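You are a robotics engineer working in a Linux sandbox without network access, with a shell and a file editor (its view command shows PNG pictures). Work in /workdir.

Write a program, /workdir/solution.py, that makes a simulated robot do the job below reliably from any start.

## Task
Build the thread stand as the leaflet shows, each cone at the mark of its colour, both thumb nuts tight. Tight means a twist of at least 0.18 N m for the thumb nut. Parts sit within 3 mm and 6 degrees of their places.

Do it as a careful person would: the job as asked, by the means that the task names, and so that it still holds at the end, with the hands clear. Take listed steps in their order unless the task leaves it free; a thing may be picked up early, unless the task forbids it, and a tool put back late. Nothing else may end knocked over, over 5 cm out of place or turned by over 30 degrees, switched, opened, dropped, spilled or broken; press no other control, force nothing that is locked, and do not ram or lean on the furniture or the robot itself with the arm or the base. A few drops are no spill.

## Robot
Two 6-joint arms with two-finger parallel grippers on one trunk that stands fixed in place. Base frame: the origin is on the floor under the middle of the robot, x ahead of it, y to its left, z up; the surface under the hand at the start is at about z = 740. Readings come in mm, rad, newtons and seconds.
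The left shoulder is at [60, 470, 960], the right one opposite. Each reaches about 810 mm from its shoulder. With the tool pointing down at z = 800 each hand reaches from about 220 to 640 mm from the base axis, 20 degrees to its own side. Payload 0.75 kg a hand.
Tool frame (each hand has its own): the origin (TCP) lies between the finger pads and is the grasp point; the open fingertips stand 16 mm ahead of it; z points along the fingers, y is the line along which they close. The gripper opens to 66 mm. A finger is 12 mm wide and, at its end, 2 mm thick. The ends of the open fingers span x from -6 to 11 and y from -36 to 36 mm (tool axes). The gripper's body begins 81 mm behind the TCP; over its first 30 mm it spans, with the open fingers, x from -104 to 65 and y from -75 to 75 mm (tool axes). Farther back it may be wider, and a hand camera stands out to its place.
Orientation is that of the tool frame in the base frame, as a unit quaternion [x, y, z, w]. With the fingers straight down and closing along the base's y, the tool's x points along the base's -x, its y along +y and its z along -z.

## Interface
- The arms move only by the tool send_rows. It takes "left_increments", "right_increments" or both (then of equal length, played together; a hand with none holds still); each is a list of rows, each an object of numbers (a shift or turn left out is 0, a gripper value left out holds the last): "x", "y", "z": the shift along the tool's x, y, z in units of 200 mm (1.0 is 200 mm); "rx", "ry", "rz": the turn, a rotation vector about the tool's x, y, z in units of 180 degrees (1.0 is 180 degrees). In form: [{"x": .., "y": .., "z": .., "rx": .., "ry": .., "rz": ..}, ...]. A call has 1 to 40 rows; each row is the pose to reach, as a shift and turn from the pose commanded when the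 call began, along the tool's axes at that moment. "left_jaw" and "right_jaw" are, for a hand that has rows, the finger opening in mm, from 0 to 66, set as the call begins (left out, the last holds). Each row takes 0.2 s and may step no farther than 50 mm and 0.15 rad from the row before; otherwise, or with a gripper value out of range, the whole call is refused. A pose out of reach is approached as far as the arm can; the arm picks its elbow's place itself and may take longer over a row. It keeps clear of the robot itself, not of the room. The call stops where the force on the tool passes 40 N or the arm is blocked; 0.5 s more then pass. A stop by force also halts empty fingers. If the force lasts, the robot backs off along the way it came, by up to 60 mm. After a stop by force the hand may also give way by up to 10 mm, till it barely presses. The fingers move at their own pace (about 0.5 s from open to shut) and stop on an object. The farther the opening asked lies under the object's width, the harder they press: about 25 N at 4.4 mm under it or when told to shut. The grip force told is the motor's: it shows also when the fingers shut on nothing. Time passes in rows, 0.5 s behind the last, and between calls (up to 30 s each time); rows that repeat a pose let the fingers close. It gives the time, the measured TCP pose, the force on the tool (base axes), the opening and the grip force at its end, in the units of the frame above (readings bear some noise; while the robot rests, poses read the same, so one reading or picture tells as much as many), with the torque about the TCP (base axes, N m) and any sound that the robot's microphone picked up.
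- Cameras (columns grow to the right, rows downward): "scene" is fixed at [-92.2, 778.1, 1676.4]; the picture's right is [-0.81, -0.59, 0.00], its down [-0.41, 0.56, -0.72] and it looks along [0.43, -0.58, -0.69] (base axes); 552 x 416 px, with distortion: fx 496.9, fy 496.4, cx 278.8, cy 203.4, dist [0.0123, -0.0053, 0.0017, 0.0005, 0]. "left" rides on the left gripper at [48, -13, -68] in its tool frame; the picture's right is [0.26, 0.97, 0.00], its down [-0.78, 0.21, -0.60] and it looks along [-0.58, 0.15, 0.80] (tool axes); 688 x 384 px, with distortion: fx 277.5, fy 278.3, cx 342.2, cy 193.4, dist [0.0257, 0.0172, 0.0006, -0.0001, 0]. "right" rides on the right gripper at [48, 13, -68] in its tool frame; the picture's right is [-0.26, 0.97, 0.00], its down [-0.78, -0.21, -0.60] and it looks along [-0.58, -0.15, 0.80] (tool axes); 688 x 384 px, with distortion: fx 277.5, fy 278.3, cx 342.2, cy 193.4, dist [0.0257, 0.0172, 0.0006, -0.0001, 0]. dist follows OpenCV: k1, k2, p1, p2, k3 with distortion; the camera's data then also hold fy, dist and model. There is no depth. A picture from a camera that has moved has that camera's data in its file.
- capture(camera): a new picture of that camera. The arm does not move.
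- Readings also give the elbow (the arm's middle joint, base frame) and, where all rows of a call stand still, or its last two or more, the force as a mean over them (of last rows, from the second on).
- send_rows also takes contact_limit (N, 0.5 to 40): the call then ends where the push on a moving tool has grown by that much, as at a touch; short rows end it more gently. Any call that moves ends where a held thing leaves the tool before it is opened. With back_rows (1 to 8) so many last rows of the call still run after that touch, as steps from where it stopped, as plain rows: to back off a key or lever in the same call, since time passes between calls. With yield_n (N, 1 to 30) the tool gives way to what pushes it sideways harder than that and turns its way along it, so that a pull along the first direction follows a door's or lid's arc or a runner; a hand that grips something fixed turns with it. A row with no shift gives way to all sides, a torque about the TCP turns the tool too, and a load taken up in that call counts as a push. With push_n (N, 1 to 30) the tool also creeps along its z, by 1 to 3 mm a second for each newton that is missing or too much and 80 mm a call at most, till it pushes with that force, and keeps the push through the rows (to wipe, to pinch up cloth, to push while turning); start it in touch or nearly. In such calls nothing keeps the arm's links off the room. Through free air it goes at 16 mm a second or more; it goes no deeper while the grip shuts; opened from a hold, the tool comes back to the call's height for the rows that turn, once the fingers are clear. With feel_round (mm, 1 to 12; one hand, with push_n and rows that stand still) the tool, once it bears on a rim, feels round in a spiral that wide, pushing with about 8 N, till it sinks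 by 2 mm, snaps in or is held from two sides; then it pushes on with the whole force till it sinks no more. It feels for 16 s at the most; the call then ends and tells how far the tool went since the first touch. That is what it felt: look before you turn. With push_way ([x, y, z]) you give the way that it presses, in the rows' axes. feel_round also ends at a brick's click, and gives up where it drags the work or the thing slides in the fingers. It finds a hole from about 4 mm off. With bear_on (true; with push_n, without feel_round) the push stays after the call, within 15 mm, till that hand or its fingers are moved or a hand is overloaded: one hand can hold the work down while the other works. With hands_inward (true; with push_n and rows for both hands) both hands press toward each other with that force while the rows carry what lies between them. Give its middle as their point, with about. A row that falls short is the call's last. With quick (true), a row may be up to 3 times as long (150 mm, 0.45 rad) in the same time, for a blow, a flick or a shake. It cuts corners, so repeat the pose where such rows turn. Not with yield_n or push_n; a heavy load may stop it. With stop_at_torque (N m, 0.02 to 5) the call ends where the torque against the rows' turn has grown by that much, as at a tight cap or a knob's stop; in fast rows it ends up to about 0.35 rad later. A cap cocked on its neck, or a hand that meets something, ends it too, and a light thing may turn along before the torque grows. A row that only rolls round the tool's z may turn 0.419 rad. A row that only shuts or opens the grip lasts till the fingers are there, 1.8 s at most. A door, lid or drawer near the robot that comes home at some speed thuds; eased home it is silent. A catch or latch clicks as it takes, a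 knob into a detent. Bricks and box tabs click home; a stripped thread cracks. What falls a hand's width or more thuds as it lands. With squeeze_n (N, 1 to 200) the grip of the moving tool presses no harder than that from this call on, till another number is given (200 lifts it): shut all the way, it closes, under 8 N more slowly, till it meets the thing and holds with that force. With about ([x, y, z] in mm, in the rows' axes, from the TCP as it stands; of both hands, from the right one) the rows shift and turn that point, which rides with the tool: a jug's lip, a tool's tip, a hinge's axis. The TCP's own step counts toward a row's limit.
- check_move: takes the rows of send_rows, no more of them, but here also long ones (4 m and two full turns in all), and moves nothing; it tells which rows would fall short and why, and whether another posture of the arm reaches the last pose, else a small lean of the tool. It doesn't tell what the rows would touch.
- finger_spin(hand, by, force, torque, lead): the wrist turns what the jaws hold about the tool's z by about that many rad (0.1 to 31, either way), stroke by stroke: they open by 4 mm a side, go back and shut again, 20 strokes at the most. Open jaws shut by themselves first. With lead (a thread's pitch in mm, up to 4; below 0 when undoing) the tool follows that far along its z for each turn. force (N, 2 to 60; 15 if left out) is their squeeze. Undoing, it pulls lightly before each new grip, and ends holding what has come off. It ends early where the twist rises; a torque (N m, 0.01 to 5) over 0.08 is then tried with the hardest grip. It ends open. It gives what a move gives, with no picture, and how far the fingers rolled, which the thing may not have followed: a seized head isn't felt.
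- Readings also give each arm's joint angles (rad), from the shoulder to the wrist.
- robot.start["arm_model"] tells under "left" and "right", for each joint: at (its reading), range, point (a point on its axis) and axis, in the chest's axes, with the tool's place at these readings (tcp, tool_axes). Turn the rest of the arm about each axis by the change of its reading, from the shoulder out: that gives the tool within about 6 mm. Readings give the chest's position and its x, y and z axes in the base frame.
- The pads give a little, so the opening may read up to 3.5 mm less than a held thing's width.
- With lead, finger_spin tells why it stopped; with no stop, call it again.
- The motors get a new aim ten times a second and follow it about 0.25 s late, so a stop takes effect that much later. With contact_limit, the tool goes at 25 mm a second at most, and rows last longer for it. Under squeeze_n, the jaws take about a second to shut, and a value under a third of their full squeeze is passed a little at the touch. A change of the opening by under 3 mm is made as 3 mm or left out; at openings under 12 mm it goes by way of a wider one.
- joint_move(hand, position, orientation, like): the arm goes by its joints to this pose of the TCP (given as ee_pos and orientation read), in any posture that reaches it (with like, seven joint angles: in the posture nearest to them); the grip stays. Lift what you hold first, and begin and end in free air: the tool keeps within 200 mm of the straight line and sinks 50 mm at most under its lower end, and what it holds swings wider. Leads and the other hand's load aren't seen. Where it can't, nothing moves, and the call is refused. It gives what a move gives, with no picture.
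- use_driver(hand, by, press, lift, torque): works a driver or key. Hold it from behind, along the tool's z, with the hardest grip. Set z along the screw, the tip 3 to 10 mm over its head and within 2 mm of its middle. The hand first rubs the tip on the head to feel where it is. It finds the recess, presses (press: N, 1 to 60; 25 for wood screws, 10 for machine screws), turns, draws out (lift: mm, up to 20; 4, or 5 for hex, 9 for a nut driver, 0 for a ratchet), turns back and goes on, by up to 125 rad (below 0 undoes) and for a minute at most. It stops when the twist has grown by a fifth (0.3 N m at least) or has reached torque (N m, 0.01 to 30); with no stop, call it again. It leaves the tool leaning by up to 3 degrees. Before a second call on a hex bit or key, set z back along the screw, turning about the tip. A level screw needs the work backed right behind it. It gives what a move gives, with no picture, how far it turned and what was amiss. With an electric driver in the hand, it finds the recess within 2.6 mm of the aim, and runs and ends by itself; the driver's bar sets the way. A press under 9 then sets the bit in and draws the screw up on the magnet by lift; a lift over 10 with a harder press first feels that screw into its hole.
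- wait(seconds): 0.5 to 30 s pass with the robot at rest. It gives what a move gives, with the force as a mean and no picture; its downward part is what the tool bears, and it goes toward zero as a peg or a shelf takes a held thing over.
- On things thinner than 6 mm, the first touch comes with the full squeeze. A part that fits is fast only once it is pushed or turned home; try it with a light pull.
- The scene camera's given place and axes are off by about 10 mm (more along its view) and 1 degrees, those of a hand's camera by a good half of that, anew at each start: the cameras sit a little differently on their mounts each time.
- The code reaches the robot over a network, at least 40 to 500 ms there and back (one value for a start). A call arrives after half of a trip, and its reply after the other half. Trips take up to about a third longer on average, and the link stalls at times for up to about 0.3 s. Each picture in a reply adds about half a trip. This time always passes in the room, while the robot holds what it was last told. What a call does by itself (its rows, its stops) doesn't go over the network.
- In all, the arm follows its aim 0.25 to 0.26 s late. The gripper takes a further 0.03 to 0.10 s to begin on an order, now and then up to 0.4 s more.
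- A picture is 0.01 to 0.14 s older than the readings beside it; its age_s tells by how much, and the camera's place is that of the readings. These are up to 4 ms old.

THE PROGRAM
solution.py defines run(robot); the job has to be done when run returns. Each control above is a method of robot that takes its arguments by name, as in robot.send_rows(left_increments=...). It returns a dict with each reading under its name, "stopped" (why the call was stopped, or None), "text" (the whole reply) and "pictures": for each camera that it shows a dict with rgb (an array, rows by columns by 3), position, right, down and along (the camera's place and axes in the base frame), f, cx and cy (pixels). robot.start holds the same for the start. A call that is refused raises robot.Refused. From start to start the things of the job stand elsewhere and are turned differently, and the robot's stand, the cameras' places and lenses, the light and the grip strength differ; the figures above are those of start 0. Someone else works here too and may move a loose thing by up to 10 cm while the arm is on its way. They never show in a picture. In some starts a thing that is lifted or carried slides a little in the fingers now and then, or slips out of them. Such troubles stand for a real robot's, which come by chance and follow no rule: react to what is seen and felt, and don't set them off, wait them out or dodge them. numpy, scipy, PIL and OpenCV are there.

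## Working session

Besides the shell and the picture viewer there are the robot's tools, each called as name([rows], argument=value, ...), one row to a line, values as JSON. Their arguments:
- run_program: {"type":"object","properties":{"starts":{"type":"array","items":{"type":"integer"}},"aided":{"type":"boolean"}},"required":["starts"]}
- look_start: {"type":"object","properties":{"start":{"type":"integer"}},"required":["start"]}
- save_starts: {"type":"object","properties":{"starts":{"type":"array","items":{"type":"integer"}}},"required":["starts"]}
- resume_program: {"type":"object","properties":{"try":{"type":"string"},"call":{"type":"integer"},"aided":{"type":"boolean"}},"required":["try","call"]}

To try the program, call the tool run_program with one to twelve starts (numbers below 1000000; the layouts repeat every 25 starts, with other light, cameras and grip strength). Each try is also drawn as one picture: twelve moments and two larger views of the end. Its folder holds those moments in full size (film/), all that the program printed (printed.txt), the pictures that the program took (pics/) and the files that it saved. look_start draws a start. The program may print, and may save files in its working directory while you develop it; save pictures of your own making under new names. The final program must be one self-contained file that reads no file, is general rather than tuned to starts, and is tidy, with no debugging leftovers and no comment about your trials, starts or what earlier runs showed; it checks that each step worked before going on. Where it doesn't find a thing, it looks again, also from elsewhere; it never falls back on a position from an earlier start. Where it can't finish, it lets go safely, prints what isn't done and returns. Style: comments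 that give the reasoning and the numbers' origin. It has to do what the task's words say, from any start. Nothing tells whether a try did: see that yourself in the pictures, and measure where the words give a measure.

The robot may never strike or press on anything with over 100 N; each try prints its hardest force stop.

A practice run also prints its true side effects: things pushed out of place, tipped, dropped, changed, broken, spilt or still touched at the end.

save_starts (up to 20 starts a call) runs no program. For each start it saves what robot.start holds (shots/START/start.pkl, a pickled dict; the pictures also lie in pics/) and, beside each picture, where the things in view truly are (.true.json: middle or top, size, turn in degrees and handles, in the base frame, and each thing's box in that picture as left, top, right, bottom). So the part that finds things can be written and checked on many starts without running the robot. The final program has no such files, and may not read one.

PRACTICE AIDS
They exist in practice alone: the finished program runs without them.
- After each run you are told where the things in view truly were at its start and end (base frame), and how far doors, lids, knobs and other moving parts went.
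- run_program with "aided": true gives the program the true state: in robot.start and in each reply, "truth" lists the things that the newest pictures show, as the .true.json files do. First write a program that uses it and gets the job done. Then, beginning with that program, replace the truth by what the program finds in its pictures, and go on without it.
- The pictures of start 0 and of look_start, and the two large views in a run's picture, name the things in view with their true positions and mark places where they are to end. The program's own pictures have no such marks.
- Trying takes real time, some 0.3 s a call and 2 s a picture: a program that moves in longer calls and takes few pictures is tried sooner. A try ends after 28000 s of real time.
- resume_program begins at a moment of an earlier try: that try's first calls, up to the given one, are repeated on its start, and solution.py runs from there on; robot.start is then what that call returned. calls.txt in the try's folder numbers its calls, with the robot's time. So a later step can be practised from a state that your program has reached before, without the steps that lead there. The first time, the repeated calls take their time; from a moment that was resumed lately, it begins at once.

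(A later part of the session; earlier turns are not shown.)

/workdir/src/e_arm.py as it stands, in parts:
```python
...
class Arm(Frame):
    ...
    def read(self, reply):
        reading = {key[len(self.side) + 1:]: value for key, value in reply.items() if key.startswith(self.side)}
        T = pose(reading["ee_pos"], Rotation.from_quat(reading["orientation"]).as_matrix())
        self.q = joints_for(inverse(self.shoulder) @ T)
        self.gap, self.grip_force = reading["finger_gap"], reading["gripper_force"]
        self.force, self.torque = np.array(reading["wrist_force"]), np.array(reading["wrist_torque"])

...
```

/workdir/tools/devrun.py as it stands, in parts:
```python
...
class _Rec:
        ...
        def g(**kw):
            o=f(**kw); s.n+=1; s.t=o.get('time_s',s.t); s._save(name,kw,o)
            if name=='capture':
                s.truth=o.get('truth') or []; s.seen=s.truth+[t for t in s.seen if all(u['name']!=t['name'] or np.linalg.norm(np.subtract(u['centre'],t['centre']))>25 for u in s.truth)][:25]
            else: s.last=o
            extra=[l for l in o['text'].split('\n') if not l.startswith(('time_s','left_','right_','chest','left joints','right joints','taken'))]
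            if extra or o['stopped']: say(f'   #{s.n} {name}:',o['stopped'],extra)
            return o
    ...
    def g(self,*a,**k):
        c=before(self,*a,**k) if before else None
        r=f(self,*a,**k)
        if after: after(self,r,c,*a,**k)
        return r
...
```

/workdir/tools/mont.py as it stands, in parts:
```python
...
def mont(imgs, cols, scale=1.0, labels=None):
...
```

```bash
cd /workdir; cat tools/mont.py; cat src/c_vision.py | sed -n 60,209p; python - <<'E'
import cv2,sys
sys.path.insert(0,'tools')
from mont import mont
cv2.imwrite('v/a.png',mont([cv2.imread(f'runs/020_start3/ov/{n:04d}.jpg') for n in (450,452,462,466)],2))
E
```

```text
import sys, cv2, numpy as np
def mont(imgs, cols, scale=1.0, labels=None):
    h=max(i.shape[0] for i in imgs); w=max(i.shape[1] for i in imgs)
    rows=(len(imgs)+cols-1)//cols
    out=np.zeros((rows*h,cols*w,3),np.uint8)
    for k,i in enumerate(imgs):
        r,c=divmod(k,cols); out[r*h:r*h+i.shape[0],c*w:c*w+i.shape[1]]=i
    if scale!=1: out=cv2.resize(out,None,fx=scale,fy=scale,interpolation=cv2.INTER_CUBIC if scale>1 else cv2.INTER_AREA)
    if labels:
        for k,l in enumerate(labels):
            r,c=divmod(k,cols); cv2.putText(out,str(l),(int(c*w*scale)+4,int(r*h*scale)+16),0,0.5,(0,0,0),3);cv2.putText(out,str(l),(int(c*w*scale)+4,int(r*h*scale)+16),0,0.5,(0,255,255),1)
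    return out
if __name__=='__main__':
    out=sys.argv[1]; cols=int(sys.argv[2]); sc=float(sys.argv[3])
    fs=sys.argv[4:]
    cv2.imwrite(out,mont([cv2.imread(f) for f in fs],cols,sc,[f.split('/')[-1][:-4] for f in fs]))

    def rays(self):
        """Camera-frame directions (n x 3) through the picture, one for 4 x 4 pixels."""
        uv = np.dstack(np.meshgrid(np.arange(1.5, self.width, 4), np.arange(1.5, self.height, 4))).reshape(-1, 2)
        rays = np.insert((uv - self.centre) / self.focal, 2, 1.0, 1)
        for _ in range(5):
            rays[:, :2] -= 0.7 * (self.pixels(rays) - uv) / self.focal
        return rays

    def without(self, rays):
        """A mask that leaves out the fingers and these of the rays, with a margin for blur."""
        hidden = cv2.resize(rays.reshape(self.height // 4, -1).astype(np.uint8), (self.width, self.height))
        return (self.clear * (1 - cv2.dilate(hidden, np.ones((7, 7), np.uint8))))[..., None]

    def samples(self, shape, T, hidden=None):
        """The edges of a shape at pose T (camera frame) that this picture can show."""
        eye = inverse(T)[:3, 3]
        points, tangent, into, look, group = shape.edges(eye)
        seen = apply(T, points)
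        keep = np.flatnonzero(~np.isnan(look[:, 0]) & (seen[:, 2] > 15) & self.shows(self.pixels(seen)))
        keep = keep[~shape.hides(eye, points[keep], -0.4)]
        if hidden is not None and len(keep):
            keep = keep[~hidden(seen[keep])]
        if len(keep) < 6:
            return None
        points, seen, uv = points[keep], seen[keep], self.pixels(seen[keep])
        shift = np.stack([self.pixels(seen + 0.01 * axis) - uv for axis in T[:3, :3].T], -1) / 0.01
        along = unit(np.einsum("nij,nj->ni", shift, tangent[keep]))
        normal = np.c_[-along[:, 1], along[:, 0]]
        normal *= np.where(np.einsum("nij,nj,ni->n", shift, into[keep], normal) < 0, -1, 1)[:, None]
        motion = np.concatenate([shift, np.cross(points[:, None], shift)], -1)
        return Samples(uv, normal, look[keep], group[keep], seen[:, 2], motion)

    def strength(self, step, look):
        """0 to 1: how well a colour step per pixel agrees with an edge's look.
        The cameras' grain alone gives steps of up to about 1.5."""
        step = step * self.gain
        size = np.where((look == 0).all(-1), np.sqrt((step * step).mean(-1)), (step * look).sum(-1))
        return np.maximum(size - 1.5, 0) / (np.abs(size) + 5), size

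    def profiles(self, s, reach, pitch):
        """Edge strength along each sample's normal, from -reach to reach pixels."""
        t = np.arange(-np.ceil(reach / pitch) - 1, np.ceil(reach / pitch) + 2) * pitch
        line = s.uv[:, None] + t[:, None] * s.normal[:, None]
        side = (s.normal[:, ::-1] * (-1, 1))[:, None]
        colour = sum(self.colours(line + k * side) for k in (-1, 0, 1)) / 3
        strength, size = self.strength((colour[:, 2:] - colour[:, :-2]) / (2 * pitch), s.look[:, None])
        return t[1:-1], strength * self.shows(line[:, 1:-1], 1), size

    def slide(self, s, root, prior):
        """The best twist among those that mainly shift the part in the picture."""
        to_shift = s.motion.mean(0) @ root
        reach = np.minimum(3.5 * np.linalg.norm(to_shift, axis=1), 120)
        pitch = max(1.5, np.sqrt(reach.prod()) / 30)
        grid = np.stack(np.meshgrid(*(np.arange(-(r // pitch), r // pitch + 1) * pitch for r in reach)), -1)
        z = grid.reshape(-1, 2) @ np.linalg.pinv(to_shift, 1e-3).T
        z = z[(z * z).sum(1) < 3.6 ** 2]
        few = np.unique(np.linspace(0, len(s.uv) - 1, 70).astype(int))
        uv = s.uv[few] + np.einsum("nij,hj->hni", s.motion[few] @ root, z)
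        width = max(1.5, pitch)
        step = (self.colours(uv + width * s.normal[few]) - self.colours(uv - width * s.normal[few])) / 4
        strength = np.where(self.shows(uv), self.strength(step, s.look[few])[0], 0.2)
        return z[np.argmax(strength @ s.share[few] * len(s.uv) / len(few) - prior * (z * z).sum(1))]

    def shake(self, s, root, start, spread, prior):
        """Cross-entropy search over all six freedoms, on ever sharper edge profiles."""
        across = s.across @ root
        reach = np.clip(3 * np.sqrt(np.einsum("ni,ij,nj->n", across, spread, across)).max(), 4, 45)
        t, strength, _ = self.profiles(s, reach, 1.0)
        strength = strength.astype(np.float32)
        random, mean = np.random.default_rng(0), np.zeros(6)
        for _ in range(8):
            size = np.sqrt(np.einsum("ni,ij,nj->n", across, spread, across).mean())
            if size < 0.5:
                break
            wide = 2 * int(size / 3) + 1
            soft = cv2.blur(cv2.dilate(strength, np.ones((1, wide), np.uint8)), (wide, 1))
            z = mean + random.standard_normal((700, 6)) @ matrix_root(spread).T
            index = np.clip(np.round(z @ across.T - t[0]), 0, len(t) - 1).astype(int)
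            score = soft[np.arange(len(across)), index] @ s.share - prior * ((start + z) ** 2).sum(1)
            best = z[np.argsort(-score)[:25]]
            mean, spread = best.mean(0), 1.3 * np.cov(best.T) + 0.03 * spread
        return start + mean

    def nearest_edges(self, s, reach):
        """For each sample the offset to the likeliest edge near it, and its strength."""
        t, strength, size = self.profiles(s, reach + 1, 0.5)
        peak = (size[:, 1:-1] >= size[:, :-2]) & (size[:, 1:-1] > size[:, 2:])
        score = np.where(peak, strength[:, 1:-1] * np.exp(-2 * (t[1:-1] / reach) ** 2), 0)
        rows, k = np.arange(len(score)), score.argmax(1) + 1
        before, at, after = size[rows, k - 1], size[rows, k], size[rows, k + 1]
        offset = t[k] + np.clip(0.25 * (before - after) / np.minimum(before - 2 * at + after, -1e-6), -0.5, 0.5)
        return offset, strength[rows, k] * (score.max(1) > 0)

    def fit(self, shape, T, covariance, hidden=None):
        """Fits a shape that is expected at T, with this covariance of its twist."""
        root, prior = matrix_root(covariance), 0.15
        s = self.samples(shape, T, hidden)
        if s is None:
            return None
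        z, spread = np.zeros(6), np.eye(6)
        to_shift = s.motion.mean(0) @ root
        rest = np.eye(6) - np.linalg.pinv(to_shift, 1e-3) @ to_shift
        wobble, unslid = (np.sqrt(((s.across @ root @ m) ** 2).sum(1).mean()) for m in (spread, rest))
        if wobble > 2 and wobble > 2.5 * unslid:
            z = self.slide(s, root, prior)
            spread = rest + (np.eye(6) - rest) * (max(1.0, unslid) / wobble) ** 2
            s = self.samples(shape, T @ twist(root @ z), hidden)
        if s is not None and wobble > 0.8:
            z = self.shake(s, root, z, spread, prior)
        for reach in (3.0, 2.2, 2.0):
            s = self.samples(shape, T @ twist(root @ z), hidden)
            if s is None:
                return None
            offset, strength = self.nearest_edges(s, reach)
            noise = 0.2 * s.count / s.free + s.count * (0.25 ** 2 + (0.2 * self.focal[0] / s.depth) ** 2)
            across, step = s.across @ root, np.zeros(6)
            for _ in range(4):
                miss = offset - across @ step
                weight = np.minimum(2 * strength, 1) / (1 + (2.5 * miss / reach) ** 2) ** 2 / noise
                step = np.linalg.solve(across.T @ (weight[:, None] * across) + np.eye(6),
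                                       across.T @ (weight * offset) - z)
            z = z + step
        found = np.minimum(3 * strength, 1) * np.exp(-(miss / 1.3) ** 2)
        return Fit(T @ twist(root @ z), s, weight, offset - across @ step, found)


class Fit:
    """pose: in the camera frame.  information, pull: the normal equations of a twist
    from it.  support: the share of the edges found.  amount: how much edge was in view."""

    def __init__(self, T, samples, weight, miss, found):
        self.pose, self.samples, self.found = T, samples, found
        self.information = samples.across.T @ (weight[:, None] * samples.across)
        self.pull = samples.across.T @ (weight * miss)
        self.amount = samples.share.sum()
        self.support = found @ samples.share / self.amount

    def pull_from(self, T):
        return self.pull + self.information @ untwist(inverse(T) @ self.pose)

    def evidence(self, T, covariance):
        """The log likelihood of the edges found, were the part at T with this covariance."""
        pull, widening = self.pull_from(T), np.eye(6) + self.information @ covariance
        return (pull @ covariance @ np.linalg.solve(widening, pull) - np.linalg.slogdet(widening)[1]) / 2


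def matrix_root(covariance):
    values, vectors = np.linalg.eigh(covariance)
    return vectors * np.sqrt(np.maximum(values, 1e-14))
```

View /workdir/v/a.png

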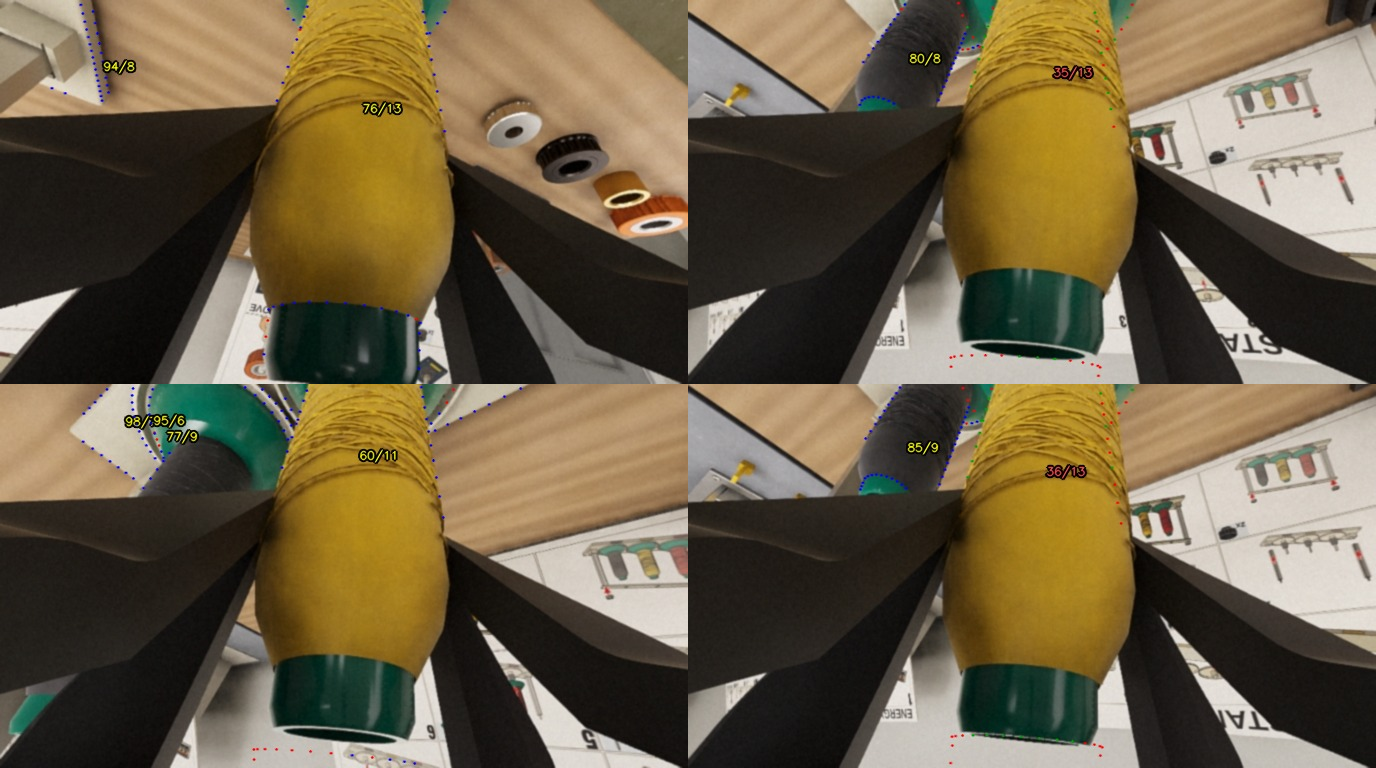

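```bash
cd /workdir; f=runs/020_start4/log.txt; n=$(grep -n "SETBACK" $f | sed -n 2p | cut -d: -f1); sed -n "$((n-42)),$((n+30))p" $f | cut -c1-200
```

```text
  #640 t1284 l look cpu 0.2:
   #641 t1286 l glide z262.8 miss [-0.14  0.08  0.55] rot [ 0.19 -0.02 -0.08] F [0.5 0.6 2.2] g44.2 lag [ 1  1  2 -3  2 -5] 
   #642 t1287 l jaw (0,) -> 26.3 f25.1 F [-2.2  0.7  3. ]
      turn n4 T 0.02 F [-0.9  0.8  5.1] g26.3
      turn n4 T 0.05 F [-2.7  1.7 -1.5] g26.3
      turn n4 T 0.02 F [ 3.3 -2.7  0.8] g26.3
      turn n4 T 0.01 F [ 1.4 -0.6 -4.3] g26.3
      turn n4 T 0.04 F [ 2.2 -1.6 -4.2] g26.3
      turn n4 T 0.12 F [-0.8 -0.4 -4.5] g26.3
      turn n4 T 0.31 F [-2.   0.5 -5.5] g26.3
      turn n1 T 0.20 F [ 1.8 -1.6  4.6] g26.6
      turn n1 T 0.16 F [-0.2 -0.2  0.7] g26.6
      turn n1 T 0.17 F [-1.9  1.4 -1.1] g26.3
      turn n1 T 0.27 F [-0.6 -0.3  3.2] g26.0
      turn n1 T 0.21 F [-0.7 -0.3  0.1] g26.3
      turn n1 T 0.15 F [-3.5  0.1  0.4] g26.3
      turn n1 T 0.27 F [ 3.8 -1.5  2. ] g26.3
      turn n1 T 0.35 F [3.4 0.  3. ] g26.3
      turn n1 T 0.16 F [ 0.9  3.5 -1.3] g26.3
      turn n1 T 0.24 F [3.4 1.7 1.2] g25.8
      turn n1 T 0.15 F [4.4 2.6 0.9] g25.5
      turn n1 T 0.14 F [ 1.6  1.1 -3.9] g24.6
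   #662 t1312 l jaw (44,) -> 43.7 f0.1 F [ 0.5  0.  -2.7]
  #665 t1322 l look cpu 0.2:
   #666 t1324 l glide z262.8 miss [ 0.34 -0.08  0.43] rot [ 0.4  -0.02 -0.3 ] F [ 3.6 -1.9 -0.1] g43.7 lag [ 0 39  2 -1  0  1] 
   #667 t1326 l jaw (0,) -> 26.3 f25.3 F [ 3.7 -1.4  1. ]
      turn n1 T 0.25 F [ 3.8 -2.1  0.3] g26.6
      turn n1 T 0.15 F [-1.1  1.7 -0.4] g26.6
      turn n1 T 0.19 F [-2.4  1.6  0.5] g26.3
      turn n1 T 0.24 F [ 3.6 -0.8  2.5] g26.0
      turn n1 T 0.22 F [ 3.  -0.5  1.5] g26.3
      turn n1 T 0.12 F [ 4.9 -2.1  0.2] g26.3
      turn n1 T 0.30 F [ 1.6 -0.8  0. ] g26.3
      turn n1 T 0.30 F [ 1.6 -3.5  0.5] g26.3
      turn n1 T 0.14 F [ 3.1 -3.7  0.1] g26.0
      turn n1 T 0.22 F [ 1.5 -2.6 -0.2] g25.8
      turn n1 T -0.01 F [-3.  -0.8 -0.8] g24.9
      turn n1 T 0.14 F [ 1.4 -3.1  0.6] g24.4
      turn n1 T -0.05 F [-6.3  1.7 -0.1] g23.0
      turn n1 T -0.16 F [-4.4  1.7  1.9] g19.9
      turn n4 T 0.09 F [-5.7  7.   6.4] g11.8
   #683 send_rows: stopped in row 4 (left hand): the held thing left the tool; the commanded pose is now the measured one ['stopped in row 4 (left hand): the held thing left the tool; the commanded po
#683 t1344 SETBACK the left arm was stopped: stopped in row 4 (left hand): the held thing left the tool; the commanded pose is now the measured one
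   #685 t1347 l jaw (44,) -> 44.2 f0.2 F [-1.2  0.4 -0.6]
   #686 t1350 l glide z302.8 miss [-0.16  0.09  0.01] rot [-0.02  0.21 -0.3 ] F [-3.8  2.9 -1.3] g44.2 lag [2 5 8 5 1 0] 
  #687 t1350 l look cpu 0.4: foot[99/15]
== checkpoint 687
#687 t1350 TIGHTEN
   stroke 41 lean 0.0
  #688 t1356 l travel [ 422.  263. 1043.] miss [-0.34  0.11  0.42] cpu 0.1 dur 6.2
   #689 t1357 l jaw (44,) -> 44.2 f0.0 F [ 1.2 -0.9 -0.4]
  #690 t1357 l look cpu 0.2:
   #691 t1360 l glide z267.0 miss [-0.8   0.86  0.87] rot [ 0.35 -0.1   0.08] F [0.1 0.1 2.3] g44.2 lag [ 1 -4  9 -1 -2 -3] 
  #692 t1360 l look cpu 0.2:
   #693 t1362 l glide z262.9 miss [-0.39 -0.9  -0.86] rot [-0.39  0.11 -0.07] F [-0.2  0.2  0.8] g44.2 lag [-2  2  2 -1  4 -3] 
   #694 t1364 l jaw (0,) -> 26.3 f25.4 F [ 1.5 -1.5  6.8]
      turn n4 T 0.07 F [-2.5 -1.2  2.4] g24.9
   #696 send_rows: stopped in row 4 (left hand): the held thing left the tool; the commanded pose is now the measured one ['stopped in row 4 (left hand): the held thing left the tool; the commanded po
#696 t1368 SETBACK the left arm was stopped: stopped in row 4 (left hand): the held thing left the tool; the commanded pose is now the measured one
   #698 t1370 l jaw (44,) -> 43.7 f0.1 F [ 0.2 -0.1  0.2]
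   #699 t1373 l glide z304.1 miss [-0.24 -0.38 -0.7 ] rot [ 0.2  -0.28 -0.19] F [ 0.2  0.3 -1.9] g43.7 lag [ -5  29  18   0 -12  -8] 
  #700 t1373 l look cpu 0.2:
== checkpoint 700
#700 t1373 TIGHTEN
   stroke 41 lean 0.0
  #701 t1377 l travel [ 422.  263. 1043.] miss [0.96 0.6  1.44] cpu 0.1 dur 3.4
   #702 t1378 l jaw (44,) -> 43.7 f0.1 F [ 1.3 -0.1  2.2]
  #703 t1378 l look cpu 0.2:
   #704 t1381 l glide z267.0 miss [0.52 0.03 2.93] rot [0.23 0.13 0.05] F [ 0.3 -0.3  0.2] g43.7 lag [ 4  0 -2  3  5  9] 
  #705 t1381 l look cpu 0.2:
   #706 t1383 l glide z263.1 miss [-0.88 -0.5  -0.31] rot [-0.08 -0.06 -0.4 ] F [ 0.5 -0.5  1.6] g43.7 lag [2 0 2 4 4 0] 
   #707 t1384 l jaw (0,) -> 26.3 f25.2 F [0.7 1.  7.8]
      turn n4 T 0.10 F [ 0.  -1.6  7.6] g25.2
```

```bash
cd /workdir; python - <<'E'
import re,glob
for f in sorted(glob.glob('runs/020_start*/log.txt')+glob.glob('runs/017_start*/log.txt')):
    L=open(f).read().split('TIGHTEN')[1:3]
    for part in L:
        part=part.split('== checkpoint')[0]
        lean=re.search(r'stroke (\d+) lean ([\d.]+)',part); ev=re.findall(r'turn n(\d) T ([-\d.]+) F \[.*?\] g([\d.]+)|(\w) jaw \(0,\) -> ([\d.]+) f([\d.]+)',part)
        T=[(e[1],e[2]) if e[1] else ('|','') for e in ev]; jaw=[e for e in ev if e[3]]
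        if not jaw: continue
        k=next((i for i,t in enumerate(T) if t[0]!='|' and float(t[0])>.15),len(T))
        print(f[5:-8],jaw[0][3],'lean',lean.group(2)[:4],'n',len(jaw),'g',jaw[-1][4],'f',jaw[-1][5],' '.join(t[0].replace('0.','.') for t in T[max(k-2,0):k+24]))
E
```

```text
017_start1 l lean 0.0 n 9 g 26.0 f 28.6 .05 .06 .32 .29 .24 .31 .37
017_start1 r lean 15.0 n 18 g 25.8 f 28.8 | .07 .21 .26 .28 .35 .38
017_start2 r lean 15.0 n 20 g 26.0 f 32.5 .08 | .22 .23 .30 .36 .33
017_start2 l lean 0.0 n 9 g 26.5 f 32.5 .07 .14 .16 .22 .29 .21 .16 .34 .38
017_start6 l lean 0.0 n 9 g 26.2 f 32.6 .07 .10 .25 .30 .40
017_start6 r lean 15.0 n 13 g 26.2 f 32.7 | .02 .18 .22 .30 .30 .22 .39 .46
020_start0 l lean 0.0 n 9 g 26.0 f 25.3 .08 .13 .16 .22 .25 .29 .35 .28 .20 .34
020_start0 r lean 0.0 n 9 g 26.3 f 25.2 .09 .10 .26 .21 .25 .37 .38
020_start11 l lean 0.0 n 9 g 25.9 f 32.7 .05 .14 .19 .19 .31 .36
020_start11 r lean 0.0 n 9 g 25.9 f 33.4 .08 .14 .19 .26 .36 .45
020_start12 l lean 0.0 n 9 g 26.1 f 33.4 .05 .07 .16 .20 .22 .25 .26 .37 .43
020_start12 r lean 0.0 n 9 g 26.0 f 33.2 .02 .06 .20 .21 .22 .30 .38
020_start13 l lean 0.0 n 10 g 26.2 f 23.8 .07 .11 .27 .32 .25 .23 .20 .36 .30 .15 .26 .15 .14 -.01 .00 | .23 .16 .11 -.04 .09
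020_start13 l lean 0.0 n 1 g 26.2 f 23.7 | .19 .28 .32 .17 .22 .12 .14 -.01 -.01 .05
020_start4 l lean 0.0 n 10 g 26.3 f 25.3 .04 .12 .31 .20 .16 .17 .27 .21 .15 .27 .35 .16 .24 .15 .14 | .25 .15 .19 .24 .22 .12 .30 .30 .14 .22
020_start4 l lean 0.0 n 1 g 26.3 f 25.4 | .07
020_start5 l lean 0.0 n 9 g 26.2 f 31.9 .06 .12 .29 .37 .40
020_start5 r lean 15.0 n 25 g 26.0 f 32.0 .07 .11 .27 .32 .44
020_start7 l lean 0.0 n 9 g 26.2 f 33.1 .02 .09 .26 .28 .35 .41
020_start7 r lean 25.0 n 8 g 0.0 f 22.9 .08 |
020_start8 r lean 0.0 n 9 g 26.2 f 32.7 .04 .10 .36 .34
020_start8 l lean 0.0 n 9 g 26.0 f 32.7 .03 .10 .28 .38 .47
020_start9 l lean 0.0 n 9 g 26.2 f 32.8 .01 .09 .35 .32
020_start9 r lean 0.0 n 9 g 26.0 f 33.2 .06 .08 .27 .39 .41
```

```bash
cd /workdir; python - <<'E'
import cv2,sys
sys.path.insert(0,'tools')
from mont import mont
cv2.imwrite('v/a.png',mont([cv2.imread(f'runs/020_start4/ov/{n:04d}.jpg')[40:300,150:550] for n in (640,665,690,692,703,705)],3,1.25))
E
f=runs/020_start13/log.txt; n=$(grep -n "left the tool" $f | sed -n 1p | cut -d: -f1); sed -n "$((n-32)),$((n+3))p" $f | cut -c1-150
```

```text
   #716 t1357 l jaw (44,) -> 44.2 f0.1 F [ 2.5 -1.1  1.6]
  #719 t1367 l look cpu 0.2:
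   #720 t1368 l glide z264.2 miss [ 1.38  0.01 -0.22] rot [-0.15  0.01 -0.4 ] F [-0.2 -0.1  0.9] g44.2 lag [ 6  5 -5 -5  9  4] 
   #721 t1370 l jaw (0,) -> 26.2 f24.1 F [ 0.4 -0.6  9.1]
      turn n4 T 0.03 F [-0.5  0.2  4.3] g26.2
      turn n4 T 0.10 F [-3.4  1.  -0.9] g26.2
      turn n4 T 0.05 F [ 2.4 -1.2  8.2] g26.2
      turn n4 T 0.03 F [-0.7 -0.6  0. ] g26.2
      turn n4 T 0.07 F [0.1 0.7 0.9] g26.2
      turn n4 T 0.11 F [-0.7  1.8 -0.1] g26.2
      turn n4 T 0.27 F [-1.2 -0.1 -2.9] g26.2
      turn n1 T 0.32 F [-1.5  0.4 -2.7] g26.2
      turn n1 T 0.25 F [ 3.2 -1.8  3.9] g26.2
      turn n1 T 0.23 F [-1.4 -0.2 -3.5] g26.2
      turn n1 T 0.20 F [-3.5 -0.7 -0.4] g26.2
      turn n1 T 0.36 F [-4.   3.6 -0.1] g26.2
      turn n1 T 0.30 F [-2.7  2.9  0.7] g26.2
      turn n1 T 0.15 F [-3.3  4.8 -0.5] g26.2
      turn n1 T 0.26 F [-3.2  5.2  0.8] g25.9
      turn n1 T 0.15 F [-2.3  5.5 -1.5] g25.6
      turn n1 T 0.14 F [-1.6  6.1 -0.2] g24.6
      turn n1 T -0.01 F [-1.9  6.9  2.1] g23.0
      turn n1 T 0.00 F [-0.9  5.9 -0.2] g21.8
   #741 t1394 l jaw (44,) -> 43.8 f0.1 F [-3.1  1.  -0.7]
  #744 t1404 l look cpu 0.2:
   #745 t1406 l glide z263.5 miss [ 0.92  0.7  -0.39] rot [ 0.19  0.02 -0.2 ] F [-2.3  1.4 -0.6] g43.8 lag [ 5  0 15  2  1  6] 
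   #746 t1408 l jaw (0,) -> 26.2 f23.8 F [-2.5  2.6 -0.4]
      turn n4 T 0.23 F [-3.8 -1.6  0.5] g25.9
      turn n1 T 0.16 F [ 1.8 -4.   3.3] g25.0
      turn n1 T 0.11 F [ 0.9 -3.1 -1.7] g23.7
      turn n1 T -0.04 F [ 0.2 -3.8  1.4] g21.1
      turn n4 T 0.09 F [-3.  -3.1  3.7] g13.1
   #752 send_rows: stopped in row 3 (left hand): the held thing left the tool; the commanded pose is now the measured one ['stopped in row 3 (left han
#752 t1417 SETBACK the left arm was stopped: stopped in row 3 (left hand): the held thing left the tool; the commanded pose is now the measured one
   #754 t1419 l jaw (44,) -> 44.2 f0.1 F [-0.6  1.3 -0.7]
   #755 t1422 l glide z304.2 miss [ 1.2   0.43 -1.7 ] rot [ 0.04 -0.23  0.11] F [ 0.3 -0.7 -2.2] g44.2 lag [-1 34 18  1 -9 -2] 
```

View /workdir/v/a.png

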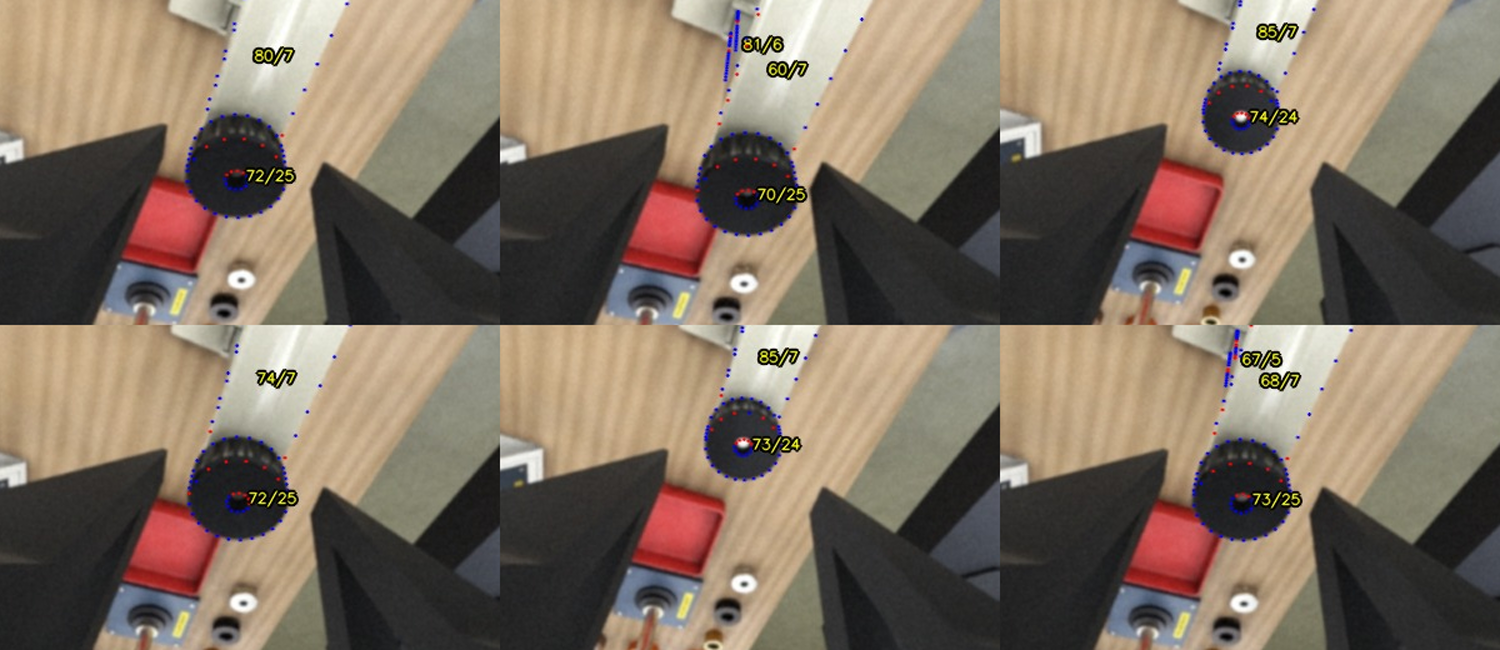

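```bash
cd /workdir; f=runs/020_start7/log.txt; n=$(grep -n "SETBACK" $f | sed -n 1p | cut -d: -f1); sed -n "$((n-22)),$((n+14))p" $f | cut -c1-190; echo; f=runs/020_start10/log.txt; grep -E "PICK|PUT|SETBACK|LOSE|RECOVER|SEATED" $f | cut -c1-130 | tail -42
```

```text
   #707 t1199 r jaw (0,) -> 26.4 f33.0 F [-2.3 -1.8  0.3]
      turn n4 T 0.05 F [4.4 3.7 1.4] g26.4
      turn n4 T 0.07 F [-3.8 -4.3 -6.2] g26.4
      turn n4 T 0.08 F [-2.7 -4.3 -2.2] g26.4
      turn n2 T 0.04 F [-3. -6. -2.] g26.4
   #712 t1206 r jaw (44,) -> 44.4 f0.1 F [0.2 2.1 2.2]
  #714 t1209 r look cpu 0.3: foot[94/7]
   #715 t1211 r glide z269.2 miss [ 0.2   0.21 -5.39] rot [-0.45  0.11 -0.1 ] F [5.5 4.8 1.3] g44.4 lag [ 3 42  3 -4  2  3] 
   #716 t1212 r glide z269.2 miss [-0.56  1.05  5.62] rot [ 0.19 -0.4  -0.32] F [-0.9 -0.4 -1.9] g44.4 lag [-2 51  7 -1 -2  0] 
   #717 t1213 r glide z269.2 miss [ 1.02 -0.36  1.36] rot [ 0.25 -0.05  0.01] F [1.3 1.3 1.5] g44.4 lag [ 2 23 -6 -3  6  2] 
   #718 t1215 r jaw (0,) -> 26.4 f32.8 F [-0.3  0.6  0.1]
      turn n4 T 0.05 F [5.8 4.5 1.4] g26.4
      turn n4 T 0.03 F [-3.2 -4.5 -5.6] g26.2
      turn n4 T 0.04 F [-3.3 -5.6 -0.4] g26.2
      turn n2 T 0.08 F [-2.5 -4.8 -0.4] g26.2
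   #723 t1221 r jaw (44,) -> 44.2 f0.0 F [-2.4 -5.7 -2.9]
  #725 t1225 r look cpu 0.3: foot[96/7]
   #726 t1226 r glide z268.4 miss [-1.36 -0.12  2.01] rot [ 0.13 -0.15  0.07] F [5.2 4.7 2. ] g44.2 lag [-1 44  7 -2  1  2] 
   #727 t1228 r glide z268.4 miss [-0.94  0.25  2.92] rot [ 0.06  0.09 -0.56] F [-2.8 -2.8 -0.6] g44.2 lag [ 5  3 11 -5  1  1] 
   #728 t1229 r glide z268.4 miss [ 1.02 -1.06 -3.93] rot [-0.22  0.33  0.07] F [0.1 0.5 1. ] g44.2 lag [ 2  8 -1 -6  6 -3] 
   #729 t1230 r glide z268.4 miss [0.55 2.53 9.19] rot [ 0.84 -0.9  -0.17] F [5.5 3.5 0.6] g44.2 lag [-1 47  3 -5  5  3] 
   #730 t1231 r jaw (0,) -> 0.0 f22.9 F [ 0.9  0.2 -0.3]
#730 t1231 SETBACK the fingers missed the thumb nut
   #731 t1232 r jaw (44,) -> 43.7 f0.0 F [5.5 4.9 1.7]
   #732 t1234 r glide z309.2 miss [-1.19  0.3  -1.34] rot [-0.3   0.05 -0.17] F [-4.4 -3.5 -2.7] g43.7 lag [-2  3 25 -1 -8 -4] 
  #733 t1234 r look cpu 0.4: foot[96/9][ 0.  -0.2 -0. ][-0. -0.  0.]
== checkpoint 733
#733 t1234 TIGHTEN
   stroke 15 lean 25.0
  #734 t1237 r travel [ 446.  -21. 1049.] miss [-0.6  -0.06 -0.18] cpu 0.1 dur 2.3
   #735 t1238 r jaw (44,) -> 43.7 f0.0 F [-5.  -4.5 -2. ]
  #736 t1238 r look cpu 0.4: foot[96/13]
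   #737 t1240 r glide z272.7 miss [-0.6  -1.1   2.24] rot [-0.16 -0.02 -0.27] F [5.3 4.7 0.8] g43.7 lag [ 2 50 -5 -4 13  0] 
  #738 t1240 r look cpu 0.3: foot[98/9]
   #739 t1242 r glide z268.8 miss [-0.69  0.51  0.45] rot [ 0.12 -0.12 -0.1 ] F [5.4 3.9 1.3] g43.7 lag [-1 45  2 -4  5  2] 
   #740 t1244 r jaw (0,) -> 26.4 f33.0 F [5.4 4.4 0.7]
      turn n4 T 0.02 F [4.6 5.5 0.3] g26.4

#253 t491 PUT the left holder at [432. 173. 777.]
#273 t523 SEATED the left holder True off [ 0.02  0.27 -0.02] tilt 0.2
#273 t523 PICK thumb nut at [548. -81. 740.] by right lean 10 score 10.2
#286 t567 PUT a free spot at [267. -52. 740.]
#294 t583 PICK thumb nut at [530. -19. 740.] by right lean 20 score 11.6
#305 t618 PUT a free spot at [ 569. -107.  740.]
#313 t630 PICK post at [533. 214. 748.] by left lean 45 score 7.7
#326 t656 PUT the right post at [ 424. -125.  756.]
#355 t710 SEATED the right post True off [-1.23  0.92 -0.81] tilt 0.7
#355 t710 PICK post at [592. 200. 748.] by left lean 35 score 10.4
#367 t734 PUT the left post at [433. 249. 756.]
#382 t762 SEATED the left post True off [-0.05 -0.19 -1.36] tilt 0.1
#384 t770 PICK cone at [484. 369. 740.] by left lean 30 score 9.1
#397 t790 PUT the right cone at [426. -48. 759.]
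#410 t820 SETBACK the cone does not go down
#412 t826 PUT the right cone at [426. -48. 759.]
#425 t847 SETBACK the cone does not go down
#427 t853 PUT a free spot at [562. -33. 740.]
#435 t867 PICK cone at [562. -33. 740.] by right lean 30 score 8.9
#447 t893 PUT the right cone at [426. -48. 759.]
#460 t918 SETBACK the cone does not go down
#462 t923 PUT the right cone at [426. -48. 759.]
#475 t945 SETBACK the cone does not go down
#477 t951 PUT a free spot at [550. -24. 740.]
#485 t967 PICK cone at [550. -23. 740.] by right lean 30 score 9.6
#496 t984 PUT the right cone at [426. -48. 759.]
#509 t1009 SETBACK the cone does not go down
#511 t1015 PUT the right cone at [426. -48. 759.]
#524 t1036 SETBACK the cone does not go down
#526 t1042 PUT a free spot at [559.  -6. 740.]
#534 t1062 PICK cone at [559.  -6. 740.] by left lean 40 score 9.0
#546 t1088 PUT the right cone at [426. -47. 759.]
#560 t1111 SETBACK the cone does not go down
#562 t1116 PUT the right cone at [426. -47. 759.]
#575 t1139 SETBACK the cone does not go down
#577 t1144 PUT a free spot at [572. -28. 740.]
#585 t1160 PICK cone at [574. -27. 740.] by right lean 30 score 9.9
#597 t1184 PUT the right cone at [426. -48. 759.]
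#610 t1207 SETBACK the cone does not go down
#612 t1213 PUT the right cone at [426. -48. 759.]
#627 t1236 SETBACK the cone does not go down
#629 t1242 PUT a free spot at [554.   9. 740.]
```

```bash
cd /workdir; f=runs/020_start10/log.txt; n=$(grep -n "PUT the right post" $f | sed -n 1p | cut -d: -f1); sed -n "$((n-4)),$((n+44))p" $f | cut -c1-170;  n=$(grep -n "#397 t790 PUT" $f | sed -n 1p | cut -d: -f1); sed -n "$((n-2)),$((n+18))p" $f | cut -c1-170
```

```text
   #324 t654 l jaw (0,) -> 15.7 f19.7 F [-1.   1.7  4.3]
   #325 t656 l glide z47.6 miss [-2.14  1.51 -4.45] rot [ 0.67  0.25 -0.34] F [-1.  -0.5 -3.8] g15.7 lag [ 0 59  3  7  7  1] 
  #326 t656 l look cpu 0.3: foot[77/20] post*[79/13][ 0.4  0.2 -0.2][ 0.1 -0.2 -0. ] leafl[96/5][-2.7 -0.7  0. ][-0.  -0.  -0.6]
== checkpoint 326
#326 t656 PUT the right post at [ 424. -125.  756.]
  #327 t663 l travel [ 424. -125.  971.] miss [  3.    -1.19 -16.08] cpu 0.3 dur 6.8
  #328 t663 l look cpu 0.1: post*[50/12][-0.  16.8 -3. ][ 5.1  0.  -0.4]
   #329 t666 l glide z48.0 miss [ 2.39  3.7  -6.94] rot [0.04 0.81 0.26] F [ 5.7 -6.4 -1.5] g15.7 lag [-2 68 -9 18 11 -4] 
      trim asked [ -6.1 -10.    0.    0.   -0.7   0. ] got [-2.7 -9.8  5.7 -4.4 -3.8  1. ]
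      trim asked [-2.1  0.  -1.   0.   0.   0. ] got [ -1.3  -3.3 -14.2  -2.    1.6   0.2]
      trim asked [1.2 8.5 0.  0.  8.2 0. ] got [-0.4  7.8  4.5 -1.9  4.2 -2.4]
      trim asked [2.3 0.  0.7 0.  0.  0. ] got [ 3.6  3.4  1.4 -4.2  1.1  7.8]
   #334 t672 TAP beside [ 0.48 -0.01] ended [ 0.24 -1.5  -0.  ] F [-0.7 -0.1  5.4]
  #335 t672 l look cpu 0.1: post*[43/13][ 0.  10.5 -2.4][ 3.4 -0.   0. ]
   FAILED [ 0.48 -0.01  0.63  8.99]
   #336 t674 l glide z47.9 miss [ 2.38  0.4  -1.49] rot [-0.31  0.15 -0.03] F [-2.   2.2 -2.6] g15.7 lag [-1 34  4 10  2 -1] 
  #337 t674 l look cpu 0.1: post*[57/11][-0.3  8.1 -0.5][2.5 0.1 0.1]
   #338 t677 l glide z48.0 miss [ 1.43  3.05 -4.59] rot [-0.21  0.66 -0.16] F [ 4.3 -5.  -2. ] g15.7 lag [ -3  64  -4  23   5 -14] 
      trim asked [-5.  -6.3  0.   0.  -3.2  0. ] got [-3.5 -7.4  5.  -8.6 -6.6  6.8]
   #340 t681 TAP beside [ 0.14 -0.45] ended [-2.94 -1.76 -4.26] F [-2.8  4.   3.6]
  #341 t681 l look cpu 0.1: post*[86/10][  0.7  21.2 -11.9][ 6.7 -0.2 -0.1]
   #342 t683 l glide z20.4 miss [ 0.33 -2.44  2.84] rot [-0.07 -0.13  0.22] F [ 3.  -4.8 -1.1] g15.7 lag [ -7  59 -14  21   3 -16] 
   #343 t685 l glide z14.9 miss [ 0.96 -5.05  7.83] rot [-0.34 -0.98  0.13] F [ 1.6 -1.4  5.7] g15.7 lag [-5  4 -5 -1 -1  0] 
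  #344 t685 l look cpu 0.1: post*[74/10][-0.   1.6  0.1][ 0.6  0.  -0.2]
   #345 t687 l glide z11.4 miss [ 1.21 -6.8  11.24] rot [-0.47 -1.33 -0.07] F [ 0.4 -1.6  6.9] g15.7 lag [-5  2 -9 -4 -2 -6] 
  #346 t687 l look cpu 0.1: post*[66/10][0.1 0.5 0.1][ 0.2 -0.  -0. ]
   #347 t689 l jaw (34,) -> 33.6 f0.0 F [0.  0.1 0.7]
   #348 t691 l glide z236.8 miss [ 1.67 -0.13  3.5 ] rot [-0.13 -0.23  0.08] F [ 3.9 -3.3 -1. ] g33.6 lag [ -1  54 -12  18   2 -14] 
  #349 t691 l look cpu 0.1: post[47/10][-0.1 -0.  -1.3][ 0.  -0.5  0.1]
== checkpoint 349
  #350 t698 l travel [ 250.  560. 1060.] miss [-0.76 -1.13 -1.1 ] cpu 0.3 dur 6.4
  #351 t705 r travel [ 471. -425. 1017.] miss [ 1.54 -0.89  0.03] cpu 0.2 dur 7.0
   #352 t706 r jaw (66.0,) -> 65.9 f0.0 F [-2.8  0.  -0.7]
  #353 t706 r look cpu 0.5: foot[82/45][-0.2  0.3  0. ][-0.  0.  0.]
  #354 t710 r travel [ 437. -373. 1087.] miss [ 0.74 -1.15  0.88] cpu 0.1 dur 3.6
  #355 t710 r look cpu 0.6: foot[78/35] leafl[90/8][-0.4 -0.9  0. ][0.  0.  0.2]
#355 t710 SEATED the right post True off [-1.23  0.92 -0.81] tilt 0.7
== checkpoint 355
  plan cpu 0.1 post belief [592. 201. 866.] tilt 0 truth [600.0, 198.0, 866.0] tilt 0 -> the left post [433. 249. 756.] tilt 0
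#355 t710 PICK post at [592. 200. 748.] by left lean 35 score 10.4
  #356 t717 r travel [ 250. -400. 1040.] miss [-0.63 -0.1   0.11] cpu 0.1 dur 6.9
  #357 t721 l travel [ 511.  220. 1036.] miss [0.19 0.09 0.13] cpu 0.2 dur 4.6
  #358 t721 l look cpu 0.1:
  #359 t724 l travel [561. 208. 963.] miss [0.25 0.11 1.46] cpu 0.1 dur 2.8
  #360 t724 l look cpu 0.1:
   #361 t726 l glide z192.6 miss [-0.31  0.75  1.5 ] rot [-0.03  0.09 -0.08] F [-2.7  2.1  0. ] g33.6 lag [-3  7  8 -4 16 -7] 
  #362 t726 l look cpu 0.1:
   #363 t728 l glide z181.7 miss [0.89 0.43 0.65] rot [ 0.24 -0.2   0.07] F [-4.7  1.3  1.3] g33.6 lag [ -1   8  10 -10   8  12] 
   #364 t730 l glide z177.6 miss [0.7  0.42 0.29] rot [-0.19  0.07 -0.17] F [-3.4  3.  -1.2] g33.6 lag [ 2 10  4 -6  9  5] 
  #397 t790 l look cpu 0.1: cone*[81/9][ 0.9 -0.9  0.7][-0.4 -0.2  0.1]
== checkpoint 397
#397 t790 PUT the right cone at [426. -48. 759.]
  #398 t799 l travel [ 426.  -48. 1008.] miss [ 0.95 -0.93  0.61] cpu 0.6 dur 8.9
  #399 t799 l look cpu 0.2: cone*[87/9][-0.2  0.2  0. ][0.1 0.1 0. ]
   #400 t802 l glide z124.1 miss [ 0.05 -1.33 -0.84] rot [0.06 0.04 0.36] F [ 4.1 -6.6  0.8] g47.0 lag [  3  62 -11   0  14   0] 
   #401 t804 TAP beside [ 0.09 -1.39] ended [ -2.12   1.59 -14.2 ] F [-2.5  3.3 -0.9]
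  #402 t804 l look cpu 0.2: cone*[86/9] post[23/10]MISS
   #403 t806 l glide z81.5 miss [ 1.27 -1.03  1.03] rot [-0.    0.02 -0.02] F [ 3.9 -6.7 -1.2] g47.0 lag [ -4  65 -21   5  21  -5] 
   #404 t808 l glide z62.2 miss [ 0.9  -3.63  3.42] rot [ 0.24 -0.81  0.14] F [-0.1 -0.4  2.5] g47.0 lag [ 4 10 -4 -4  2  4] 
   #405 t810 l glide z42.8 miss [ 4.24 -7.26 11.08] rot [ 0.04 -1.72 -0.09] F [ 0.6  0.5 10.2] g47.0 lag [  4   3 -15  -8   2   4] 
   #406 t812 l glide z23.4 miss [11.18 -9.51 24.13] rot [-0.6  -3.07 -0.42] F [ 2.7  1.7 16.3] g46.4 lag [  8 -14 -19   0  -1 -10] 
   #407 t816 l glide z17.9 miss [11.42 -9.84 27.44] rot [-0.58 -3.4  -0.64] F [-0.8  5.  14.9] g45.8 lag [  9 -23 -13   2  -7 -11] 
  #408 t816 l look cpu 0.2: cone*[91/9][-6.7 -1.3  5.4][-1.8  2.4  0. ]
   #409 t820 l glide z14.4 miss [ 12.22 -11.36  34.55] rot [-0.59 -3.58 -0.89] F [-3.2  7.5 15.3] g45.8 lag [ 10 -26 -14  -3   0  -8] 
  #410 t820 l look cpu 0.2: cone*[88/9][-7.2  0.6  2.5][-0.2  3.2 -0. ] post[9/10]MISS
#410 t820 SETBACK the cone does not go down
   #411 t826 l glide z144.6 miss [-0.63 -1.36 -0.48] rot [0.33 0.04 0.26] F [ 0.4 -0.8 -3.1] g45.4 lag [ 3 63  2 -7  5  9] 
  #412 t826 l look cpu 0.2: cone*[86/9][0.1 0.3 0. ][ 0.1 -0.1  0. ]
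== checkpoint 412
#412 t826 PUT the right cone at [426. -48. 759.]
```

View /workdir/runs/020_start10/film.png

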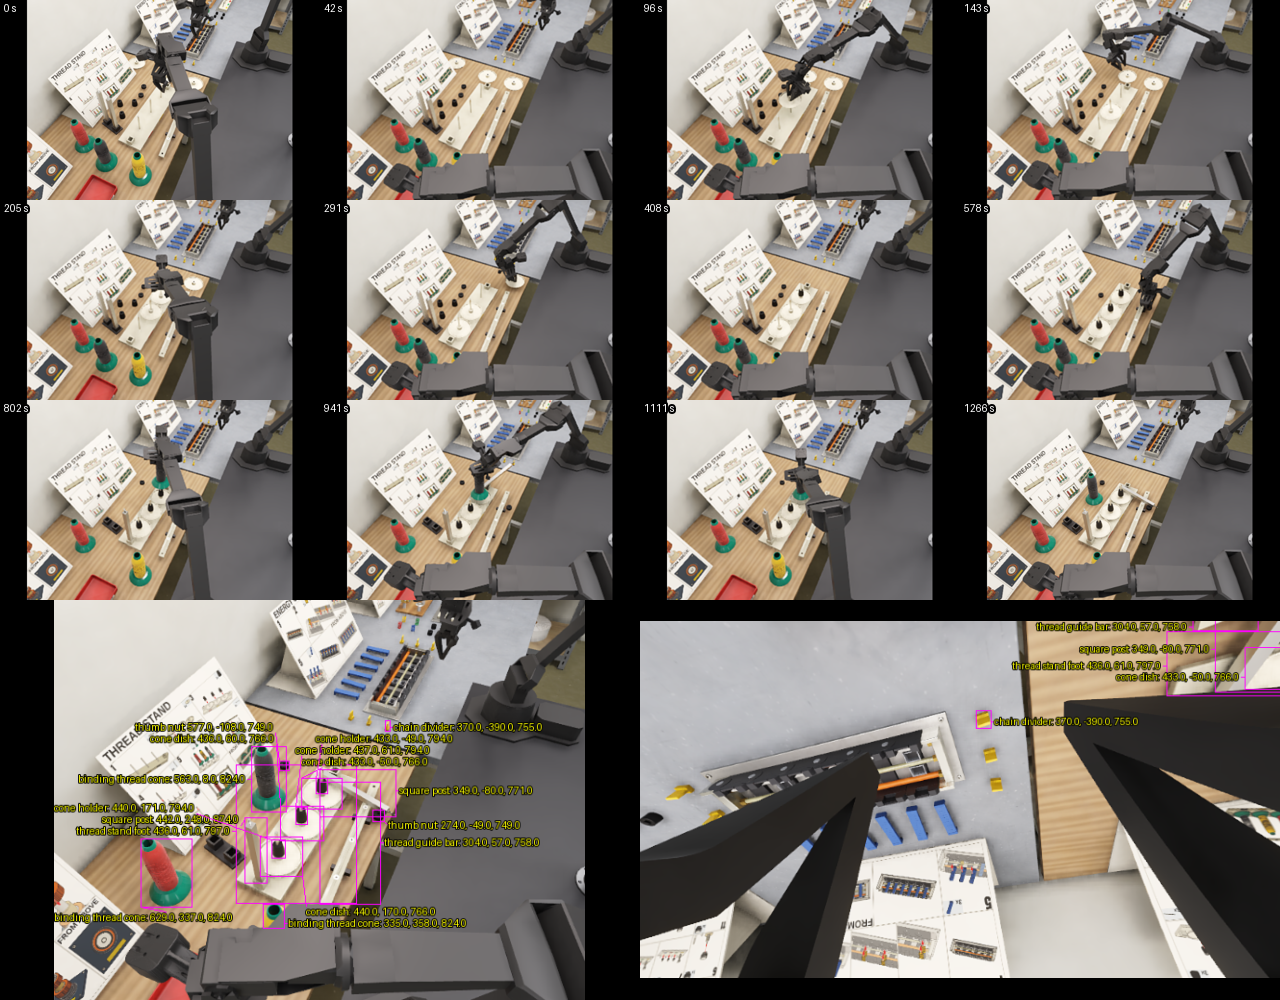

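```bash
cd /workdir; python - <<'E'
import cv2,sys
sys.path.insert(0,'tools')
from mont import mont
ns=(326,328,337,341,346,349,353,355)
cv2.imwrite('v/a.png',mont([cv2.imread(f'runs/020_start10/ov/{n:04d}.jpg') for n in ns],2,1.0,ns))
E
```

```text
(no output)
```

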